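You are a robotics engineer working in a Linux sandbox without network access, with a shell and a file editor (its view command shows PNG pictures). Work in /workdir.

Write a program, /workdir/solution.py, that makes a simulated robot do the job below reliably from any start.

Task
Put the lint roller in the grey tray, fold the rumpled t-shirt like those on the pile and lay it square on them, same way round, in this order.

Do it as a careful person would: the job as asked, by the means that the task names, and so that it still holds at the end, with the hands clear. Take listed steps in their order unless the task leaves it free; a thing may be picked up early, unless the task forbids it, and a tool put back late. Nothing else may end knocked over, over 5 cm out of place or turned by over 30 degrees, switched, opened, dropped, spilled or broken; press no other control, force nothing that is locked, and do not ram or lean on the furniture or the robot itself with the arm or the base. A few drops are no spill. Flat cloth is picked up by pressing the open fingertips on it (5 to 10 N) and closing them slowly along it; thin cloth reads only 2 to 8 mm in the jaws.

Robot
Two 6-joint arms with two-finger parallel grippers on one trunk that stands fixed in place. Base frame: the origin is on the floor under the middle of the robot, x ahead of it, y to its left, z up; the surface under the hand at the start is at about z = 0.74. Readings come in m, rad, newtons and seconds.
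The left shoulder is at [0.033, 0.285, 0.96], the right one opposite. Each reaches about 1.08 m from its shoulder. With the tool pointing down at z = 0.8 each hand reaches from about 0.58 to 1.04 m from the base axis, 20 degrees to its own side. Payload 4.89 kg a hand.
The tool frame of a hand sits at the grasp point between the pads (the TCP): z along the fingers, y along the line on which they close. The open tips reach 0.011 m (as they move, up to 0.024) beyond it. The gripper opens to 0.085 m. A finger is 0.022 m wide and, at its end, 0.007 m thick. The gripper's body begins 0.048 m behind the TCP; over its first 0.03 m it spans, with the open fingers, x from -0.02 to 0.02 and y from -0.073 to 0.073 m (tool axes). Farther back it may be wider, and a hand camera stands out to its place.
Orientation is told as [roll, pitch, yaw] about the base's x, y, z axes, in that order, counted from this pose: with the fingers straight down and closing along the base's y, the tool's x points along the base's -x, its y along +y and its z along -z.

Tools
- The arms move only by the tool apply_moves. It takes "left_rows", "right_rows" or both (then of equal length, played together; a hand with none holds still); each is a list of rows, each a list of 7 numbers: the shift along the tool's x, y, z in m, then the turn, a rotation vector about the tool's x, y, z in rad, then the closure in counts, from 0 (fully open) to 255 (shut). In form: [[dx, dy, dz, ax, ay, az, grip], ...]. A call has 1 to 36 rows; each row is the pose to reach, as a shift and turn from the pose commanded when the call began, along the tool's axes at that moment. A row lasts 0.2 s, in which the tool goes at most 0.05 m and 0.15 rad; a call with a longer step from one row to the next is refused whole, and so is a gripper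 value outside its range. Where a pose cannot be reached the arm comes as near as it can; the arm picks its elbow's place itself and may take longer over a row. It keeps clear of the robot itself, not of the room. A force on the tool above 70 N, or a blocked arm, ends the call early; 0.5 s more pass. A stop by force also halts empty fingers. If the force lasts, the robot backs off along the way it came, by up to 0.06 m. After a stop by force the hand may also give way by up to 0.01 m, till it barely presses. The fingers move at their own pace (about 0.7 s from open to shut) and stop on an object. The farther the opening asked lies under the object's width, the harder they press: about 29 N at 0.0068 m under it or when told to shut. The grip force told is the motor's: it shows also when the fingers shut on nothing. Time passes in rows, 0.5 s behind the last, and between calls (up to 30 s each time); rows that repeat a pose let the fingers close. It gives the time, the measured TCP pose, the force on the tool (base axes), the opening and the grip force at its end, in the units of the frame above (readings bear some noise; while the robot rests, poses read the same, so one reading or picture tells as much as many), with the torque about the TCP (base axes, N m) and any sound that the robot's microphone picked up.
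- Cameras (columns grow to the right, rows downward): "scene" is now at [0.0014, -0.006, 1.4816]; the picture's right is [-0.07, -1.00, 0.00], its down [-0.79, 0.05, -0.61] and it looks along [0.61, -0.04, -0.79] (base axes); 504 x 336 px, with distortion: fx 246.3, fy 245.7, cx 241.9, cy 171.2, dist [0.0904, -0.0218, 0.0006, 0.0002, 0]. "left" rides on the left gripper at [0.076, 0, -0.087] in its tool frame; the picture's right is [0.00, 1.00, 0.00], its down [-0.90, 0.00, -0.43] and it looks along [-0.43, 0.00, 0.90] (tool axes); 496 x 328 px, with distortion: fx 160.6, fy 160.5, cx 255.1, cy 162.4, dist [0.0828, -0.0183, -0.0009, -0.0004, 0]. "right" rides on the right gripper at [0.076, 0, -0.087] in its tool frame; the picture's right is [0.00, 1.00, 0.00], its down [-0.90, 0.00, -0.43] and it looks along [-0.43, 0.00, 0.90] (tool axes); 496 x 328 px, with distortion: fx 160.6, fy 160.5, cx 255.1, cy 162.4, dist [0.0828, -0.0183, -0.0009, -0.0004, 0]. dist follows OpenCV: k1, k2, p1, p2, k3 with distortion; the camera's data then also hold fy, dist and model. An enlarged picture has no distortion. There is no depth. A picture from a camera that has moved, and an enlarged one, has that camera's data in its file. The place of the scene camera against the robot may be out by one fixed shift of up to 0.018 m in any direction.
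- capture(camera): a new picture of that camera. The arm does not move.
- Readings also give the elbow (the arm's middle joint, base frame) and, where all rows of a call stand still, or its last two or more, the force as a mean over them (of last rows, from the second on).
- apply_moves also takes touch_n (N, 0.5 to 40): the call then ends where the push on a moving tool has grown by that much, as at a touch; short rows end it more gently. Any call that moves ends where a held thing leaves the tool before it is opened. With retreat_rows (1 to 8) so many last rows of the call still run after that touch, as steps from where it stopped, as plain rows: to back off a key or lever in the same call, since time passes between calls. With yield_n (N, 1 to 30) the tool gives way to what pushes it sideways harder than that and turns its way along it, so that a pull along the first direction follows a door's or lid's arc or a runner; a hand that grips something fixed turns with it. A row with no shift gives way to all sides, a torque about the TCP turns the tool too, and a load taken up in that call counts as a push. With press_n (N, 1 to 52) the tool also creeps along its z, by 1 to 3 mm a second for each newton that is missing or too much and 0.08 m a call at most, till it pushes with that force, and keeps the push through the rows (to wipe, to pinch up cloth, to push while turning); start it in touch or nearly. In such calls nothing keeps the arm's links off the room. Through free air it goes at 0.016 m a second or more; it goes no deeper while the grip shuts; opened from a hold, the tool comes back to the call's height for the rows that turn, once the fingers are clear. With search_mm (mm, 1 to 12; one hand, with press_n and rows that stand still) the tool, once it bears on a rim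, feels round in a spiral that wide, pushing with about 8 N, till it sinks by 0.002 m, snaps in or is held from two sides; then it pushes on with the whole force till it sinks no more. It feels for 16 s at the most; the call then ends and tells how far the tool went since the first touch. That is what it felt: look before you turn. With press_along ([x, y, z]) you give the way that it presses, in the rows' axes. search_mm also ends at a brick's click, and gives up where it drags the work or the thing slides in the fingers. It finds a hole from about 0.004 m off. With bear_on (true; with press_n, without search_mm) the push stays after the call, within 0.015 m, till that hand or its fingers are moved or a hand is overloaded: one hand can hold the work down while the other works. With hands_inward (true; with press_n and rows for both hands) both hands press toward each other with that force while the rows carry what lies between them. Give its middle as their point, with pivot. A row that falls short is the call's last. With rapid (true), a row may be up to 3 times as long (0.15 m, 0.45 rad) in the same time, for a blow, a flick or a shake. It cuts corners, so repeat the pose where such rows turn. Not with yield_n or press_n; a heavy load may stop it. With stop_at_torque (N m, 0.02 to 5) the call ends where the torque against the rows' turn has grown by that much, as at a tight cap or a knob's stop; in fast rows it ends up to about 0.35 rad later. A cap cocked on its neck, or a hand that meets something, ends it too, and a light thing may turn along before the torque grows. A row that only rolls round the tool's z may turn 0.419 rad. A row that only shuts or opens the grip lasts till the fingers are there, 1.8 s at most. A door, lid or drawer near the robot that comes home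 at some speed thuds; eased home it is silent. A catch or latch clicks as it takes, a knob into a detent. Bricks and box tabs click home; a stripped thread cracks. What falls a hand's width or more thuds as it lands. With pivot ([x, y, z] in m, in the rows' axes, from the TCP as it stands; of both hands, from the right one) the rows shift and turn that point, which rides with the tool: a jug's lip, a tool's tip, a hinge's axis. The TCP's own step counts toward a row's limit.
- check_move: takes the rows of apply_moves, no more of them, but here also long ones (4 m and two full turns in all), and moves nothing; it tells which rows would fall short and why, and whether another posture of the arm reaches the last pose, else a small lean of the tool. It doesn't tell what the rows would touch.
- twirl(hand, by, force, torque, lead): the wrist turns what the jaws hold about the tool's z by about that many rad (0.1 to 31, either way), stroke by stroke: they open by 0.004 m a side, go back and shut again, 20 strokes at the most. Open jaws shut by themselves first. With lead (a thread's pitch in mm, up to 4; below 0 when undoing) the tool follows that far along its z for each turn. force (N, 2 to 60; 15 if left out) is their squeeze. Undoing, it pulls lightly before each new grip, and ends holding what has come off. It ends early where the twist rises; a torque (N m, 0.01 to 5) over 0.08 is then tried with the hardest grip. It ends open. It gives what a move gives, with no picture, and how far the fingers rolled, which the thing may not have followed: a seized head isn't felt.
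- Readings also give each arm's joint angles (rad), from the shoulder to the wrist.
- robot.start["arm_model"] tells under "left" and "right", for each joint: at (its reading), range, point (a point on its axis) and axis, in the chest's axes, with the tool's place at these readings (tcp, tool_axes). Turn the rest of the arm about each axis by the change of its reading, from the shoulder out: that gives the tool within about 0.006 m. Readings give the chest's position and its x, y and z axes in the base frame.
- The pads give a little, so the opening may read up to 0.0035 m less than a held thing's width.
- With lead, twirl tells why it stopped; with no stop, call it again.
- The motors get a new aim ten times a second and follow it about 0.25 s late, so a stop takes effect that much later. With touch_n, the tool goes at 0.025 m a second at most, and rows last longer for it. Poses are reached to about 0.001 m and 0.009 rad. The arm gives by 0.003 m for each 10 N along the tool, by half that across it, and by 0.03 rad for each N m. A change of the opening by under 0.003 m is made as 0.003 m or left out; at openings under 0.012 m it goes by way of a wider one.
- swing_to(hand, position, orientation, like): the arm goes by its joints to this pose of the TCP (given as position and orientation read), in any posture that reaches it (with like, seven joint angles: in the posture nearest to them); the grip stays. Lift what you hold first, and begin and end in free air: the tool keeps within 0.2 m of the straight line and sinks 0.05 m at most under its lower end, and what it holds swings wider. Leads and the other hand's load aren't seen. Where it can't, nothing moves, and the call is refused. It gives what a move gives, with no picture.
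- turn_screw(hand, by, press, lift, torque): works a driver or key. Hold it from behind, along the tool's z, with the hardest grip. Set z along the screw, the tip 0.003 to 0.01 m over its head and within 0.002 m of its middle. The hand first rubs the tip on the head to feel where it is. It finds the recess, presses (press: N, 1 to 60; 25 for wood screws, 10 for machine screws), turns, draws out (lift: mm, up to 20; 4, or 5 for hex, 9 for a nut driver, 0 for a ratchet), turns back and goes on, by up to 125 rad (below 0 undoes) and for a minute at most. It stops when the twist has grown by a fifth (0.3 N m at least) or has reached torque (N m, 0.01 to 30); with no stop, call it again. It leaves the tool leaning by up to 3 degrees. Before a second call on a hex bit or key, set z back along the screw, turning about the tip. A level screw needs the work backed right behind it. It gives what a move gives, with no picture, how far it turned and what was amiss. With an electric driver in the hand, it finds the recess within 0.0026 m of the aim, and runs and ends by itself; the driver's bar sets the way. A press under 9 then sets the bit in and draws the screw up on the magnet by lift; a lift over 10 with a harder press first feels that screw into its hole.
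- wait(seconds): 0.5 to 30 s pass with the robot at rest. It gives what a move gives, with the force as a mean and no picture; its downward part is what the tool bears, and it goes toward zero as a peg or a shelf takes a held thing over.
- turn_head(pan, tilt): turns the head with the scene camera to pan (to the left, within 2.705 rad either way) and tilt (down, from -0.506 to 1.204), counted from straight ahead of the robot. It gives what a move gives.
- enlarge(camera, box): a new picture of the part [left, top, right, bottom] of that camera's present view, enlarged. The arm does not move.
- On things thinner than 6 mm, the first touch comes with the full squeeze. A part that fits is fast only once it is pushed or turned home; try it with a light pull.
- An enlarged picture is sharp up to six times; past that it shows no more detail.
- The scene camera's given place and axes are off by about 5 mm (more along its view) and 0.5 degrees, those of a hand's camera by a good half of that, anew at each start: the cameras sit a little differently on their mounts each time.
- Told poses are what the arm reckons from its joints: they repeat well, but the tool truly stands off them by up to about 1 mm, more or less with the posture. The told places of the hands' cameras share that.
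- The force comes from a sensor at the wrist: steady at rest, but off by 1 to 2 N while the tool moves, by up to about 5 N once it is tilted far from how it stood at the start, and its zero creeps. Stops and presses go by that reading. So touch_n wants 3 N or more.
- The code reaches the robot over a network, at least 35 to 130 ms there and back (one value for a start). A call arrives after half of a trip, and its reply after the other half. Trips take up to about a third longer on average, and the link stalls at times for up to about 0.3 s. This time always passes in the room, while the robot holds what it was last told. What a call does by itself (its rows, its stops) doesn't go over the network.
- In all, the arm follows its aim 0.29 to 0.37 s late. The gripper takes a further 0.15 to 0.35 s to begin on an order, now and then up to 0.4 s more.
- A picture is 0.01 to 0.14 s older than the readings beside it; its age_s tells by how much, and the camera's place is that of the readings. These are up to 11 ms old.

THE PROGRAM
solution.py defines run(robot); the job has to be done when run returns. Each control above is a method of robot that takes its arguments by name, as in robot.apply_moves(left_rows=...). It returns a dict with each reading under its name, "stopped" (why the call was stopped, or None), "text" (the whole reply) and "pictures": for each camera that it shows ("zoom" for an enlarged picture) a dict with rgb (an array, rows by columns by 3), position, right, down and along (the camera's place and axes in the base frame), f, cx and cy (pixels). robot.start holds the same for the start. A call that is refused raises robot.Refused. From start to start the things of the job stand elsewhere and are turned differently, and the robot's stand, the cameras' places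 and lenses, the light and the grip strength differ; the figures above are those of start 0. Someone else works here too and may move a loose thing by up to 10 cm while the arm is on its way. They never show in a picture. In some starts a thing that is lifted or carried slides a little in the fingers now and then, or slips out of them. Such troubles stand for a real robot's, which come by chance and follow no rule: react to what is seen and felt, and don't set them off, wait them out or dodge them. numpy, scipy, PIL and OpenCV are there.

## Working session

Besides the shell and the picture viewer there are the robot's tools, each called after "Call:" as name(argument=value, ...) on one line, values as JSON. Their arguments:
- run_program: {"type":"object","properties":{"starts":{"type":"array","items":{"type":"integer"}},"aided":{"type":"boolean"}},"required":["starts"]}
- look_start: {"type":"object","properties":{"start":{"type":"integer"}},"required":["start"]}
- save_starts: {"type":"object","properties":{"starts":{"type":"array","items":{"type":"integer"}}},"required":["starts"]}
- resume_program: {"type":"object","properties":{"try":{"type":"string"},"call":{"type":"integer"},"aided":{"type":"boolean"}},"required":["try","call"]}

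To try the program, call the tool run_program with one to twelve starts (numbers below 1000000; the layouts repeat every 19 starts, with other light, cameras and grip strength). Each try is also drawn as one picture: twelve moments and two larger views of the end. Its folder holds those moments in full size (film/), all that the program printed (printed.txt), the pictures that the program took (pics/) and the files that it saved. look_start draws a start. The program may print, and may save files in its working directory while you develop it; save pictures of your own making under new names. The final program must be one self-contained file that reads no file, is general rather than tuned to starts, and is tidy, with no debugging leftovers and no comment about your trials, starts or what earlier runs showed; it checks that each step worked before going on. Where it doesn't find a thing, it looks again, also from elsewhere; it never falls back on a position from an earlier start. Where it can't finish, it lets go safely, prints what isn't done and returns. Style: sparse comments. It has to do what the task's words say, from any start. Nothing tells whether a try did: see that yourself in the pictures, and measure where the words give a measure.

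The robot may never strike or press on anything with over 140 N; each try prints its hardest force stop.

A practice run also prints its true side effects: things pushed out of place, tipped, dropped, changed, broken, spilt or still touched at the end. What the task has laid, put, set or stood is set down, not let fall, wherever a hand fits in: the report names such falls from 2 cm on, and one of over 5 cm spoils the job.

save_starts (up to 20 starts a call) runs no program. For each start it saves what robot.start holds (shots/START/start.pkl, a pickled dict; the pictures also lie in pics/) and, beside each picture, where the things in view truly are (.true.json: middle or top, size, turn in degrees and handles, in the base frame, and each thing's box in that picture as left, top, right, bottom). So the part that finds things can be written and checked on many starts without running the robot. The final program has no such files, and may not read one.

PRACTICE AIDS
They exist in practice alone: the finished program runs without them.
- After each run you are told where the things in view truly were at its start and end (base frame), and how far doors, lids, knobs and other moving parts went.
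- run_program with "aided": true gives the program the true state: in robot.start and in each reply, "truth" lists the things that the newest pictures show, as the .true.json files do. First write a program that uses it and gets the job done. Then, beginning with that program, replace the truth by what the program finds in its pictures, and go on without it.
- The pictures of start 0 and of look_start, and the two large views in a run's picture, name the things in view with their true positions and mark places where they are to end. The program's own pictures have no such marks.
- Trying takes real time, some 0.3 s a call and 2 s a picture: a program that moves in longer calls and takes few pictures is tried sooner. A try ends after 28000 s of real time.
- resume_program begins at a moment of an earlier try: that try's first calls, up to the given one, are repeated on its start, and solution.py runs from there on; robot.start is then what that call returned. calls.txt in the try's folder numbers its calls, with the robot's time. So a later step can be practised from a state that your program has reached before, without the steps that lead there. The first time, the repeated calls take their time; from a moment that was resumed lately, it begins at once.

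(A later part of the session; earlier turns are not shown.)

```bash
cd /workdir && cat src/e_job.py
```

```text
# ---------------------------------------------------------------- the table and its rigid things

ROLL, BALANCE, ROLL_MIDDLE = 0.0255, 0.035, 0.055
TRAY_FLOOR, TRAY_RIM = 0.004, 0.028
DRIFT = 0.3


class Bench:
    """Looking at the table; moving the roller, the tray and the pile."""

    def __init__(self, robot):
        self.robot = robot
        self.hands = Hands(robot)
        self.go = self.hands.go
        self.z = 0.74
        self.cast = {}
        self.roller_yaw = 0.0
        self.dice = np.random.default_rng(0)
        self.first = [self.label(camera, robot.start['pictures'][camera]) for camera in HANDS + ('scene',)]

    def label(self, camera, picture):
        picture = dict(picture, rgb=np.ascontiguousarray(picture['rgb'], np.uint8),
                       position=np.array(picture['position'], float), doubt=float(camera == 'scene'))
        picture['hidden'] = robot_mask(picture, self.hands)
        if camera not in self.cast:
            self.cast[camera] = colour_cast([picture])
        picture['cast'] = self.cast[camera]
        return picture

    def picture(self, camera):
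        return self.label(camera, self.robot.capture(camera=camera)['pictures'][camera])

    def enlarged(self, camera, picture, points):
        """A sharper picture of the part of the view that holds these points."""
        height, width = picture['rgb'].shape[:2]
        uv = project(picture, points)
        low = np.clip(uv.min(0) - 3, 0, (width - 30, height - 20))
        high = np.clip(uv.max(0) + 3, low + (30, 20), (width, height))
        reply = self.robot.enlarge(camera=camera, box=[int(v) for v in (*low, *high)])
        return self.label(camera, reply['pictures']['zoom'])

    def over(self, h, xy, height):
        """A goal from which the hand's camera has that place in the clear part of its view."""
        arm = self.hands.arm[h]
        x, y = max(xy[0], 0.36), xy[1]
        for _ in range(40):
            for lean in np.arange(0, 0.36, 0.05):
                p = np.array([x - 0.9 * height * np.tan(lean), y, self.z + height])
                if arm.reaches(p, tool(0, lean), 0.025):
                    return Goal(p, tool(0, lean), OPEN)
            x, y = (x, y) + 0.02 * unit(arm.base[:2] - (x, y))
        raise Trouble(f'the {h} hand cannot look at {np.round(xy, 2)}')

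    def rest(self, h):
        """A place out of the other hand's way."""
        y = max(self.table[3] - 0.1, 0.45) if h == 'left' else min(self.table[2] + 0.15, -0.45)
        return self.over(h, (0.45, y), 0.4)

    def on_table(self, grid, margin=0.012):
        near, far, right, left = self.table
        return grid.fill([(near + margin, right + margin), (far - margin, right + margin),
                          (far - margin, left - margin), (near + margin, left - margin)])

    def survey(self):
        room = Grid((0.1, -1.3), (1.5, 1.3), 0.006)
        self.table = find_table(Map(room, self.first, self.z))
        for pan in (0.0, 0.6, -0.6):
            if self.table is None:
                self.robot.turn_head(pan=pan, tilt=0.85)
                self.table = find_table(Map(room, [self.picture('scene')], self.z))
        if self.table is None:
            raise Trouble('the table is not in sight')
        near, far, right, left = self.table
        for shift in (0.0, 0.1, -0.08):
            self.go(Leg(left=self.over('left', (near + 0.24 + shift, left - 0.3), 0.44),
                        right=self.over('right', (near + 0.3 + shift, right + 0.33), 0.46), pace=FAST))
            self.cast = {'scene': self.cast['scene']}
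            pictures = [self.picture(h) for h in HANDS]
            seen = find_table(Map(room, pictures, self.z))
            if seen is None:
                continue
            self.table = (seen[0], far, seen[2], seen[3])
            self.grid = Grid((seen[0] - 0.15, seen[2] - 0.03), (far, seen[3] + 0.03), 0.003)
            top = Map(self.grid, pictures, self.z + 0.03)
            table = self.on_table(self.grid)
            self.tray, pile = find_tray(top, table), find_pile(self.grid, top.cloth(table))
            save('survey', top.rgb) #D
            if self.tray is not None and pile is not None:
                self.pile = Box.around(self.grid.outline(pile))
                return
        raise Trouble('the tray or the pile is not in sight')

    def feel_pile(self):
        """The pile's height, by a light touch."""
        hands, spot, opening = self.hands, self.pile.place(-0.1, 0), 0.04
        self.go(Leg(right=Goal(at(spot, self.z + 0.16), tool(), opening), pace=FAST),
                Leg(right=Goal(at(spot, self.z + 0.1))))
        if not self.go(Leg(right=Goal(at(spot, self.z + 0.03)), pace=0.0025), touch_n=4):
            raise Trouble('the pile was not felt')
        p, R = hands.pose('right')
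        self.pile_z = p[2] - fingertip_depth(R, opening)
        self.go(Leg(right=Goal(at(spot, self.z + 0.2)), pace=FAST))

    def see_pile(self, z, views, bound=np.inf):
        """The cloth at the pile's place and right of that bound, on the plane at height z; views are (ahead, left, height)."""
        pile, pictures = self.pile, []
        for ahead, left, height in views:
            self.go(Leg(right=self.over('right', pile.place(ahead, left), height), pace=FAST))
            pictures.append(self.enlarged('right', self.picture('right'), [at(c, z) for c in pile.corners(0.11)]))
        grid = Grid(pile.centre - 0.35, pile.centre + 0.35, 0.002)
        top = Map(grid, pictures, z)
        save('pile', top.rgb) #D
        within = grid.fill(pile.corners(0.11)) & self.on_table(grid, -0.02) & (grid.xy[..., 1] < bound - 0.016)
        mask = find_pile(grid, agreed_cloth(grid, pictures, z, within))
        return Shirt(top, mask) if mask is not None and whole(top, mask) else None

    def measure_pile(self, z, bound=np.inf):
        """Find the outline of the pile's top, which is at about that height."""
        for view in ((0.01, 0, 0.42), (-0.04, 0.12, 0.5), (0.07, -0.06, 0.5)):
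            seen = self.see_pile(z - 0.004, [view], bound)
            box = seen and seen.folded(self.pile.yaw)
            if box is not None:
                self.pile = box
                note('pile', box.centre, box.length, box.width, np.degrees(box.yaw), z, seen.printed and box.local(seen.print_at), 1e4 * seen.print_area, true_pile()) #D
                return seen
        raise Trouble('the pile is not in sight')

    def pushing_pose(self, ends, yaw, way):
        """Orientation, opening and height with which both fingers push the lowest shirt between these places."""
        arm = self.hands.arm['right']
        for tilt in np.arange(0, 0.61, 0.03):
            R = rotation(-tilt * at(across(along(yaw)), 0)) @ tool(yaw + way * np.pi / 2)
            opening = min(OPEN, 0.01 / max(np.sin(tilt), 0.01))
            z = self.z + 0.003 + fingertip_depth(R, opening)
            if all(arm.reaches(at(xy, z + dz), R) for xy in ends for dz in (0, 0.06)):
                return R, opening, z
        raise Trouble('the side of the pile is out of reach')

    def push_pile(self, goal, z, bound=np.inf):
        """Push the pile sideways toward that box with the flats of the fingers, then look at it."""
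        pile = self.pile
        yaw = pile.yaw + np.clip(wrap(goal.yaw - pile.yaw), -0.2, 0.2)
        ahead = along(yaw)
        sideways = (goal.centre - pile.centre) @ across(ahead)
        way, distance = np.sign(sideways), abs(sideways)
        normal = way * across(ahead)
        drift = np.clip((goal.centre - pile.centre) @ ahead / distance, -DRIFT, DRIFT)
        contact = pile.place(0.008 - 0.4 * drift * pile.width, -way * pile.width / 2)
        path = normal + drift * ahead
        begin = contact - 0.045 * normal
        R, opening, level = self.pushing_pose([begin, contact + distance * path], yaw, way)
        if R[2, 2] > -0.999:
            distance = min(distance, 0.1)
        end = contact + distance * path - 0.014 * normal
        note('push', distance, drift, np.arccos(-R[2, 2]), opening) #D
        self.go(Leg(left=self.rest('left'), right=Goal(at(begin, level + 0.14), R, opening), pace=FAST),
                Leg(right=Goal(at(begin, level + 0.05))))
        if self.go(Leg(right=Goal(at(begin, level))), touch_n=6):
            end = begin
        else:
            self.go(Leg(right=Goal(at(contact - 0.014 * normal, level)), pace=0.012), Leg(right=Goal(at(end, level)), pace=0.018))
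            self.pile = Box(pile.centre + distance * path, pile.length, pile.width, yaw)
        self.go(Leg(right=Goal(at(end - 0.03 * normal, level + 0.01))), Leg(right=Goal(at(end - 0.04 * normal, level + 0.15))))
        self.measure_pile(z, bound)

    def bring_pile(self, goal, z):
        """A push drifts only so far lengthwise, so a lengthwise error is taken out in a zigzag."""
        for _ in range(8):
            ahead, left = goal.local(self.pile.centre)
            if abs(left) < 0.018 and abs(ahead) < 0.03:
                return
            zigzag = abs(ahead) > 0.025 + DRIFT * abs(left) and left < 0.03
            self.push_pile(Box(goal.place(ahead / 2, 0.12), 0, 0, goal.yaw) if zigzag else goal, z)
        if norm(self.pile.centre - goal.centre) > 0.04:
            raise Trouble('the pile does not come to its place')

    def search(self, finder, z, near):
        """Look for a thing from where the hands are, then from other places."""
        x, y = near
        for offset in (None, (0.0, 0.42), (0.1, 0.5), (-0.1, 0.36), (0.22, 0.45)):
            if offset is not None:
                middle = np.clip(y, self.table[2] + 0.4, self.table[3] - 0.3)
                self.go(Leg({h: self.over(h, (x + offset[0], middle + 0.22 * SIDE[h]), offset[1]) for h in HANDS}, FAST))
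            pictures = [self.picture(h) for h in HANDS]
            pictures.sort(key=lambda picture: norm(picture['position'][:2] - near))
            for views in ([pictures[0]], [pictures[1]], pictures):
                found = finder(Map(self.grid, views, z), self.on_table(self.grid, 0.004))
                if found is not None:
                    return found
        return None

    def see_tray(self):
        """Look at the tray from above. Returns the roller if that lies in it or on it."""
        self.go(Leg(left=self.over('left', self.tray.place(0.01, 0), 0.32), pace=FAST))
        top = Map(self.grid, [self.picture('left')], self.z + TRAY_RIM)
        save('tray', top.rgb) #D
        tray = find_tray(top, self.on_table(self.grid, 0.004)) or self.search(find_tray, self.z + TRAY_RIM, self.tray.centre)
        roll = find_roll(top, self.grid.fill((tray or self.tray).corners(0.08)))
        if tray is None and roll is None:
            raise Trouble('the tray is not in sight')
        if tray is not None and (roll is None or tray.length < self.tray.length + 0.015):
            self.tray = tray
        note('tray', tray and (tray.centre, tray.length, tray.width, np.degrees(tray.yaw)), roll and (roll.centre, roll.length, roll.width, np.degrees(roll.yaw))) #D
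        return roll and self.with_handle(roll, top)

    def with_handle(self, roll, top):
        """The whole roller of a roll: its handle lies on the side with no wood or cloth, else as it last lay."""
        def grey(yaw):
            handle = Box(roll.centre - 0.11 * along(yaw), 0.08, 0.016, yaw)
            cells = top.grid.fill(handle.corners()) & top.seen
            return np.mean(abs(top.tint[cells]) < 0.14) if cells.any() else 0.5
        yaw = self.roller_yaw + wrap(roll.yaw - self.roller_yaw, np.pi)
        if grey(yaw + np.pi) > grey(yaw) + 0.3:
            yaw += np.pi
        return Box(roll.centre - ROLL_MIDDLE * along(yaw), 0.216, roll.width, yaw)

    def in_tray(self, roller):
        ends = self.tray.local([roller.place(way * roller.length / 2, 0) for way in (1, -1)])
        return bool(np.all(abs(ends) < (self.tray.length / 2 - 0.004, self.tray.width / 2 - 0.015)))

    def roller_anywhere(self, top, table):
        roller = find_roller(top, table)
        roll = None if roller else find_roll(top, table)
        return roller or (roll and self.with_handle(roll, top))

    def roller_plan(self, roller):
        """The hand, grip and laying pose with the least lean."""
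        grip = at(roller.place(BALANCE, 0), self.z + ROLL + 0.002)
        options = []
        for h, arm in self.hands.arm.items():
            for lean, flip, ahead in itertools.product(np.arange(-0.6, 0.61, 0.05), (0, np.pi), (0, np.pi)):
                yaw, turn = wrap(roller.yaw + flip), wrap(self.tray.yaw + ahead - roller.yaw)
                if abs(yaw) > 2.2 or abs(yaw + turn) > 2.9:
                    continue
                spot = at(self.tray.centre + BALANCE * along(roller.yaw + turn), grip[2] + TRAY_FLOOR)
                options.append((abs(lean) + 0.2 * abs(turn) + 0.1 * abs(yaw), h, tool(yaw, lean), spot, tool(yaw + turn, lean), turn))
        for _, h, R, spot, laid, turn in sorted(options, key=lambda option: option[0]):
            if all(self.hands.arm[h].reaches(p + dz * UP, pose) for p, pose in ((grip, R), (spot, laid)) for dz in (0, 0.12)):
                return h, grip, R, spot, laid, roller.yaw + turn
        raise Trouble('the lint roller is out of reach')

    def carry_roller(self, roller):
        """One try at taking the roller and laying it in the tray."""
        hands = self.hands
        h, grip, R, spot, laid, yaw = self.roller_plan(roller)
        opening = 0.068 if norm(roller.centre - self.tray.centre) < 0.15 else OPEN
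        self.roller_yaw = roller.yaw
        self.go(Leg({h: Goal(grip + 0.16 * UP, R, opening), OTHER[h]: self.rest(OTHER[h])}, FAST))
        try:
            self.go(Leg({h: Goal(grip + 0.06 * UP)}))
            top = Map(self.grid, [self.picture(h)], self.z + ROLL)
            roll = self.grid.fill(Box(roller.place(ROLL_MIDDLE, 0), 0.085, 0.03, roller.yaw).corners()) & top.seen
            if roll.any() and np.mean(abs(top.tint[roll]) < 0.14) < 0.7:
                raise Trouble('the lint roller is no longer there')
            self.go(Leg({h: Goal(grip)}, 0.005), touch_n=6)
            self.go(Leg({h: Goal(opening=SHUT)}))
            note('roller gap', hands.gap(h), hands.p[h]) #D
            if abs(hands.gap(h) - 2 * ROLL) > 0.008:
                raise Trouble('the fingers are not on the roll')
            above = self.z + 0.15
            self.go(Leg({h: Goal(at(grip, above))}, 0.03), Leg({h: Goal(at(spot, above), laid)}), Leg({h: Goal(spot + 0.035 * UP)}, 0.03))
            self.roller_yaw = yaw
            self.go(Leg({h: Goal(spot - 0.003 * UP)}, 0.004), touch_n=4)
        finally:
            self.go(Leg({h: Goal(opening=0.066)}), Leg({h: Goal(at(hands.p[h], self.z + 0.2))}))
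        if h == 'right':
            self.go(Leg(right=self.rest(h), pace=FAST))

    def stow_roller(self):
        roller = self.see_tray()
        near = (self.tray.centre + 2 * self.pile.centre) / 3
        for _ in range(7):
            if roller is not None and self.in_tray(roller):
                return
            roller = roller or self.search(self.roller_anywhere, self.z + ROLL, near)
            if roller is None:
                raise Trouble('the lint roller is not in sight')
            note('roller', roller.centre, np.degrees(roller.yaw)) #D
            near = roller.centre
            try:
                self.carry_roller(roller)
            except Trouble as trouble:
                print('Trying the lint roller again:', trouble)
                note('TROUBLE', trouble) #D
                self.go(Leg(right=self.over('right', (near[0], min(near[1], self.tray.centre[1] - 0.4)), 0.42),
                            left=self.rest('left'), pace=FAST))
            roller = self.see_tray()
        if roller is None or not self.in_tray(roller):
            raise Trouble('the lint roller is not in the tray')

    def slide_tray(self, goal):
        """Take the tray by its left wall, beside the roller's handle, and slide it to that place."""
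        hands = self.hands
        for _ in range(3):
            shift = goal - self.tray.centre
            if norm(shift) < 0.025:
                return
            grip = at(self.tray.place(-0.03 * np.cos(self.roller_yaw - self.tray.yaw), self.tray.width / 2 - 0.004), self.z + 0.036)
            R = self.hands.arm['left'].lean_to_reach(grip + at(shift, 0), tool(self.tray.yaw), 0.5)
            if R is None:
                break
            self.go(Leg(left=Goal(grip + 0.09 * UP, R, 0.03), pace=FAST), Leg(left=Goal(grip + 0.025 * UP)))
            if not self.go(Leg(left=Goal(grip), pace=0.005), touch_n=6):
                self.go(Leg(left=Goal(opening=SHUT)))
                note('tray gap', hands.gap('left')) #D
                if 0.0015 < hands.gap('left') < 0.01:
                    self.go(Leg(left=Goal(grip + at(shift, 0)), pace=0.02))
                    self.tray.centre = self.tray.centre + shift
            self.go(Leg(left=Goal(opening=0.025)), Leg(left=Goal(hands.p['left'] + 0.12 * UP)))
            self.see_tray()
        if norm(goal - self.tray.centre) > 0.04:
            raise Trouble('the tray does not slide to its place')
```

```bash
cd /workdir && cat src/f_cloth.py
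```

```text
# ---------------------------------------------------------------- handling cloth

INWARD = {'left': -np.pi / 2, 'right': np.pi / 2}
THIN, DOUBLE = 0.0034, 0.007


class ClothHands(Bench):
    """Ways to take, hang and lay cloth."""

    def stances(self, h, xy, yaw, z, play):
        """Poses whose shut fingertips touch that place, the most upright and least turned first."""
        arm = self.hands.arm[h]
        outward = wrap(heading(xy - arm.base[:2]) - yaw, np.pi)
        turns = np.linspace(0, np.clip(outward, -play, play), 1 + int(min(abs(outward), play) / 0.1))
        for turn, lean in sorted(itertools.product(turns, np.arange(-14, 15) * 0.05), key=lambda t: 2 * abs(t[0]) + abs(t[1])):
            R = tool(yaw + turn, lean)
            p = at(xy - 0.008 * R[:2, 2], z + fingertip_depth(R, SHUT))
            if arm.reaches(p, R) and arm.reaches(p + 0.08 * UP, R):
                yield 2 * abs(turn) + abs(lean), p, R

    def stand(self, grips, z, play):
        """A pose for each grip, such that the arms keep clear of each other."""
        hands = self.hands
        options = [list(itertools.islice(self.stances(h, xy, yaw, z, play), 24)) for h, (xy, yaw) in grips.items()]
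        for choice in sorted(itertools.product(*options), key=lambda choice: sum(option[0] for option in choice)):
            poses = {h: option[1:] for h, option in zip(grips, choice)}
            if all(hands.clearance({h: (poses[h][0] + dz * UP, poses[h][1]) if h in poses else (hands.p[h], hands.R[h])
                                    for h in HANDS}) > 0.003 for dz in (0, 0.08)):
                return poses
        raise OutOfReach('the shirt cannot be reached there')

    def pinch(self, grips, opening, span=0.05, play=0.3, z=None, heap=False):
        """Press on the cloth and gather it. The jaws stop short of shut: a full squeeze knots the layers."""
        hands = self.hands
        poses = self.stand(grips, self.z if z is None else z, play)
        raised = {h: 0.4 * (opening - THIN) for h in grips}

        def pressing(width, up=0.0):
            rise = tip_length(width) - tip_length(SHUT) + up
            return {h: Goal(p + (rise + raised[h]) * UP, opening=width) for h, (p, _) in poses.items()}
        self.go(Leg({h: Goal(p + (0.17 if heap else 0.08) * UP, R, span) for h, (p, R) in poses.items()}, FAST))
        idle = {h: hands.force(h)[2] for h in grips}
        if heap:
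            self.go(Leg(pressing(span, 0.05)))
            self.go(Leg(pressing(span), 0.005), touch_n=9)
            raised = {h: raised[h] + hands.p[h][2] - pressing(span)[h].p[2] for h in grips}
        else:
            self.go(Leg(pressing(span, 0.02)), Leg(pressing(span), 0.008))
        for again in (True, True, False):
            push = {h: hands.force(h)[2] - idle[h] for h in grips}
            raised = {h: max(raised[h] + 0.00035 * np.clip(push[h] - 8, -6, 25), -0.006) for h in grips}
            if min(push.values()) > 4.5 or not again:
                break
            self.go(Leg(pressing(span)))
        widths = np.linspace(span, opening, 1 + int(round((span - opening) / 0.009)))[1:]
        self.go(*[Leg(pressing(width)) for width in widths[:-1]], Leg(pressing(opening, 0.0015)),
                Leg(pressing(opening, 0.005)))
        note('pinch', {h: (grips[h][0], push[h], 1000 * raised[h], 1000 * hands.gap(h), hands.squeeze(h), hands.force(h)[2] - idle[h]) for h in grips}) #D
        for lift in (0.012, 0.04):
            self.tighten(grips)
            self.go(Leg({h: Goal(hands.p[h] + lift * UP) for h in grips}, 0.02))
        self.tighten(grips)
        self.check_hold(*grips)

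    def tighten(self, which):
        hands = self.hands
        for _ in range(2):
            loose = {h: min(hands.opening[h], hands.gap(h)) - 0.0033 for h in which if hands.squeeze(h) < 5}
            loose = {h: Goal(opening=max(opening, SHUT)) for h, opening in loose.items() if opening > -0.0003}
            if not loose:
                return
            self.go(Leg(loose))
            note('tightened', {h: (1000 * hands.opening[h], 1000 * hands.gap(h), hands.squeeze(h)) for h in loose}) #D

    def check_hold(self, *which):
        note('hold', {h: (1000 * self.hands.gap(h), self.hands.squeeze(h)) for h in which}) #D
        for h in which:
            if not self.hands.holds(h):
                raise Trouble(f'the {h} hand does not hold the shirt')

    def at_tip(self, h, tip, inward, inset=0.018):
        """A grip just inside a tip of the outline that closes across the tip, the open fingers clear of pile and tray."""
        spot, middle = tip + inset * inward, 0.5 * INWARD[h]
        for box in (self.pile, self.tray):
            ahead, left = box.local(spot)
            if abs(ahead) < box.length / 2 + 0.02:
                spot = box.place(ahead, np.sign(left) * max(abs(left), box.width / 2 + 0.042))
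        return spot, middle + wrap(heading(inward) - middle, np.pi)

    def ends_of(self, line, turn=INWARD, ahead=0.0):
        """Grips at both ends of a line that runs across its heading."""
        ends = {h: line.place(ahead, SIDE[h] * line.width / 2) for h in HANDS}
        return {h: (xy, self.hands.arm[h].within_roll(xy, line.yaw + turn[h])) for h, xy in ends.items()}

    def abreast(self, line, ahead, height, pace=0.048, turn=INWARD):
        """Both hands side by side, the line's width apart, at that place along its heading."""
        goals = {}
        for h, (xy, yaw) in self.ends_of(line, turn, ahead).items():
            p, R = at(xy, self.z + height), tool(yaw)
            leaning = self.hands.arm[h].lean_to_reach(p, R)
            goals[h] = Goal(p if leaning is None else p - tip_length(SHUT) * (leaning - R)[:, 2], R)
        return Leg(goals, pace)

    def lean_for(self, *legs):
        """The most that a hand must lean at the ends of these legs; infinite where no lean will do."""
        leans = []
        for leg in legs:
            try:
                poses = self.hands.posture({h: (goal.p, goal.R) for h, goal in leg.goals.items()}, {})
            except Trouble:
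                return np.inf
            if self.hands.clearance(poses) < 0:
                return np.inf
            leans += [np.arccos(min(-R[2, 2], 1)) for _, R in poses.values()]
        return max(leans)

    def swing(self, line, to, height, turn=INWARD):
        """Legs that carry and turn the line between the hands to another place."""
        steps = max(2, int(abs(to.yaw - line.yaw) / 0.3))
        return [self.abreast(Box(line.centre + u * (to.centre - line.centre), 0, to.width, line.yaw + u * (to.yaw - line.yaw)),
                             0, height, turn=turn) for u in np.arange(1, steps + 1) / steps]

    def tauten(self, line, ahead, height, tension, most):
        """Draw the hands apart till the cloth between them pulls with that force."""
        hands = self.hands

        def pull():
            return (hands.force('right') - hands.force('left'))[:2] @ across(along(line.yaw)) / 2
        self.go(self.abreast(line, ahead, height))
        self.check_hold(*HANDS)
        slack, felt = pull(), 0.0
        while line.width < most:
            line.width += 0.026 if felt < 0.5 else np.clip((tension - felt) / 90, 0.008, 0.025)
            self.go(self.abreast(line, ahead, height))
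            felt = pull() - slack
            note('taut', line.width, felt, hands.squeeze('left'), hands.squeeze('right')) #D
            if felt > tension - 0.3:
                return
        raise Trouble('the shirt does not come taut between the hands')

    def let_go(self, way, stroke=0.045):
        """Open a little and stroke the held edge down flat."""
        p, step = dict(self.hands.p), at(way, 0)
        self.go(Leg({h: Goal(p[h] + 0.012 * step + 0.002 * UP, opening=0.03) for h in HANDS}, rows=3),
                Leg({h: Goal(p[h] + stroke * step + 0.004 * UP) for h in HANDS}, 0.02),
                Leg({h: Goal(p[h] + 0.7 * stroke * step + 0.1 * UP) for h in HANDS}))

    def room(self):
        """The right and left bounds of the free part of the table."""
        return self.pile.corners()[:, 1].max(), self.tray.corners()[:, 1].min()

    def centred(self, right, left):
        """The y nearest to the robot's middle that leaves that much room on either side."""
        low, high = self.room()
        return np.clip(0.0, low + right, high - left) if low + right < high - left else (low + right + high - left) / 2

    def free_part(self):
        grid = self.grid
        return self.on_table(grid, 0.002) & ~grid.fill(self.pile.corners(0.016)) & ~grid.fill(self.tray.corners())

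    def see_shirt(self, pictures):
        top = Map(self.grid, pictures, self.z + 0.006)
        save('top', top.rgb) #D
        note('truth', true_shirt() and (true_shirt()['own_corners'], true_shirt()['neck'], true_shirt()['lies_open'], true_shirt()['top_z'])) #D
        parts = self.grid.blobs(agreed_cloth(self.grid, pictures, top.z, self.free_part()), 0.004)
        return Shirt(top, ndimage.binary_fill_holes(parts[0])) if parts else None

    def look(self, place):
        """The shirt as the free hands' cameras see it from above; None if it is not on the free part of the table."""
        near, (right, left) = self.table[0], self.room()
        for x, y in (place, (near + 0.3, right + 0.05), (near + 0.3, left - 0.2)):
            goals = {h: self.over(h, (min(x, 0.8), y + 0.21 * SIDE[h]), 0.42) for h in HANDS}
            self.go(Leg({h: Goal(goal.p, tool(INWARD[h]), OPEN) for h, goal in goals.items()}, FAST))
            pictures = [self.picture(h) for h in HANDS]
            seen = find_table(Map(self.grid, pictures, self.z))
            if seen is not None and seen[0] < near:
                self.table = (seen[0], *self.table[1:])
            shirt = self.see_shirt(pictures)
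            if shirt is not None:
                return shirt
        return None

    def take_up(self, shirt):
        """One hand takes the shirt by an end, or off the pile if it is not seen beside that. Returns the hand."""
        if shirt is None:
            spot, z = self.pile.place(self.dice.uniform(-0.1, 0.05), self.dice.uniform(0.04, 0.11)), self.pile_z
            grips = {h: (spot, 0.0) for h in HANDS}
        else:
            spot, z = shirt.sharpest_tip(self.free_part()), self.z
            grips = {h: self.at_tip(h, spot, shirt.inward(spot), self.dice.uniform(0.014, 0.028)) for h in HANDS}
        effort = {h: next(self.stances(h, *grips[h], z, 1.6), [np.inf])[0] + self.dice.uniform(0, 0.4) for h in HANDS}
        h = min(HANDS, key=effort.get)
        self.go(Leg({OTHER[h]: self.rest(OTHER[h])}, FAST))
        self.pinch({h: grips[h]}, 0.0045, play=1.6, z=z, heap=True)
        return h

    def hang(self, h, y):
        """Raise this hand till the shirt hangs free, as near to that y as it reaches."""
        arm, near = self.hands.arm[h], self.table[0]
        p = np.array([max(near + 0.2, 0.55), y, self.z + 0.84])
        while arm.lean_to_reach(p, tool()) is None and abs(p[1] - arm.base[1]) > 0.01:
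            p[:2] = max(p[0] - 0.012, near + 0.12), p[1] + 0.01 * np.sign(arm.base[1] - p[1])
        self.go(Leg({h: Goal(at(self.hands.p[h], max(self.hands.p[h][2], self.z + 0.3)))}),
                Leg({h: Goal(p, tool()), OTHER[h]: self.rest(OTHER[h])}), Leg({h: Goal()}, rows=2))
        self.check_hold(h)
        return p[:2]

    def take_lowest(self, h):
        """Hang the shirt from this hand, trail its lower end on the table and take that with the other."""
        other, hands = OTHER[h], self.hands
        right, left = self.room()
        x, y = self.hang(h, max(right + 0.12, -0.12) if h == 'left' else min(max(right + 0.42, 0.1), left - 0.12))
        note('hang', hands.p[h], true_shirt() and (true_shirt()['own_corners'], true_shirt()['neck'])) #D
        trail = np.clip(left + 0.03 - y, 0.3, 0.44) if h == 'left' else 0.44
        view = self.over(other, (x + 0.03, y - (0.44 - trail) / 2 * SIDE[h]), 0.33)
        self.go(Leg({h: Goal((max(x, self.table[0] + 0.2), y + trail * SIDE[h], self.z + 0.8 - 0.76 * trail)), other: view}))
        for attempt in range(3):
            self.check_hold(h)
            shirt = self.see_shirt([self.picture(other)])
            ends = [] if shirt is None else shirt.outline[(hands.p[h][1] - shirt.outline[:, 1]) * SIDE[h] > 0.1]
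            if len(ends):
                tip = ends[np.argmax(np.linalg.norm(ends - hands.p[h][:2], axis=1))]
                try:
                    return self.pinch({other: self.at_tip(other, tip, shirt.inward(tip), 0.018 + 0.008 * attempt)}, THIN, play=1.6)
                except Trouble as trouble:
                    print('Trying the lower end again:', trouble)
                    note('TROUBLE', trouble) #D
            self.go(Leg({other: Goal(hands.p[other] + 0.03 * UP, opening=0.05)}),
                    Leg({h: Goal(hands.p[h] - 0.05 * UP), other: view}))
        raise Trouble('the lower end of the shirt could not be taken')

    def put_down(self, h):
        """This hand lays its end down and lets go, while the other holds on."""
        other, hands = OTHER[h], self.hands
        right, left = self.room()
        x = max(self.table[0] + 0.18, min(hands.p[h][0], 0.7))
        y = np.clip(hands.p[other][1] + 0.35 * SIDE[h], right + 0.1, left - 0.1)
        aside = (x, y - 0.35 * SIDE[h], np.clip(hands.p[other][2], self.z + 0.12, self.z + 0.3))
        self.go(Leg({h: Goal((x, y, self.z + 0.1)), other: Goal(aside)}), Leg({h: Goal(opening=0.05)}, rows=2),
                Leg({h: Goal((x, y + 0.05 * SIDE[h], self.z + 0.25))}))

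    def stretch(self, y, yaw, length, slack, depth, tension, overhang=-0.06):
        """Hold the shirt taut between the hands. Returns the line at which they are to lay it, as far off as they reach."""
        hands = self.hands
        near, far = self.table[:2]
        line = Box((min(near + depth + 0.16, far - 0.14), y), 0, length, yaw)
        while line.centre[0] > near and self.lean_for(self.abreast(line, 0.045, 0.045)) > (
                0.3 if line.centre[0] > near + depth - overhang else 0.9):
            line.centre[0] -= 0.01
        most, line.width = length + 0.14, length - slack
        self.go(Leg({h: Goal(at(hands.p[h], max(hands.p[h][2], self.z + 0.22))) for h in HANDS}))
        self.tauten(line, max(self.run_up(line, depth), near + 0.08 - line.centre[0]), depth + 0.1, tension, most)
        self.picture('scene') #D
        return line

    def run_up(self, line, depth):
        """How far before the line the drag begins."""
        return max(-depth - 0.16, (0.33 + line.width / 2 * abs(np.sin(line.yaw)) - line.centre[0]) / np.cos(line.yaw))

    def lay_out(self, line, depth, tension):
        """Drag the taut shirt away from the robot onto the table and let go."""
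        legs = [self.abreast(line, self.run_up(line, depth), depth + 0.03), self.abreast(line, -0.14, 0.1),
                self.abreast(line, 0, 0.055, 0.03)]
        line.width -= 0.01 * tension + 0.01
        self.go(*legs, self.abreast(line, 0, 0.042))
        self.check_hold(*HANDS)
        self.let_go(along(line.yaw))

    def lay_aside(self, h):
        """Lay the shirt that this hand holds in a heap on the free part of the table."""
        y = self.centred(0.3, 0.2)
        x = self.hang(h, y)[0]
        x = max(x, self.table[0] + 0.2)
        self.go(Leg({h: Goal((x, y, self.z + 0.62))}), Leg({h: Goal((x + 0.1, y, self.z + 0.12))}))

    def keep_hold(self):
        """After a mishap: one hand at most holds on, and only where the shirt is in the air. Returns that hand."""
        hands = self.hands
        holding = [h for h in HANDS if hands.holds(h)]
        self.go(Leg({h: Goal(hands.p[h] + 0.03 * UP, opening=None if h in holding else 0.05) for h in HANDS}))
        if not any(hands.p[h][2] > self.z + 0.16 or hands.p[h][1] < self.room()[0] for h in holding):
            if holding:
                self.go(Leg({h: Goal(at(hands.p[h], self.z + 0.045)) for h in holding}))
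            self.open_up()
            return None
        h = max(holding, key=lambda h: hands.p[h][2])
        self.go(Leg({OTHER[h]: Goal(opening=0.05)}), Leg({OTHER[h]: Goal(at(hands.p[OTHER[h]], max(hands.p[OTHER[h]][2], self.z + 0.25)))}),
                Leg({OTHER[h]: self.rest(OTHER[h])}))
        return h if hands.holds(h) else None

    def put_all_down(self):
        """Whatever is still held is laid on the free part of the table; the hands end open and raised."""
        h = self.keep_hold()
        if h is not None:
            self.lay_aside(h)
        self.open_up()

    def open_up(self):
        hands = self.hands
        self.go(Leg({h: Goal(opening=0.05) for h in HANDS}),
                Leg({h: Goal(at(hands.p[h], max(hands.p[h][2], self.z + 0.25))) for h in HANDS}))
```

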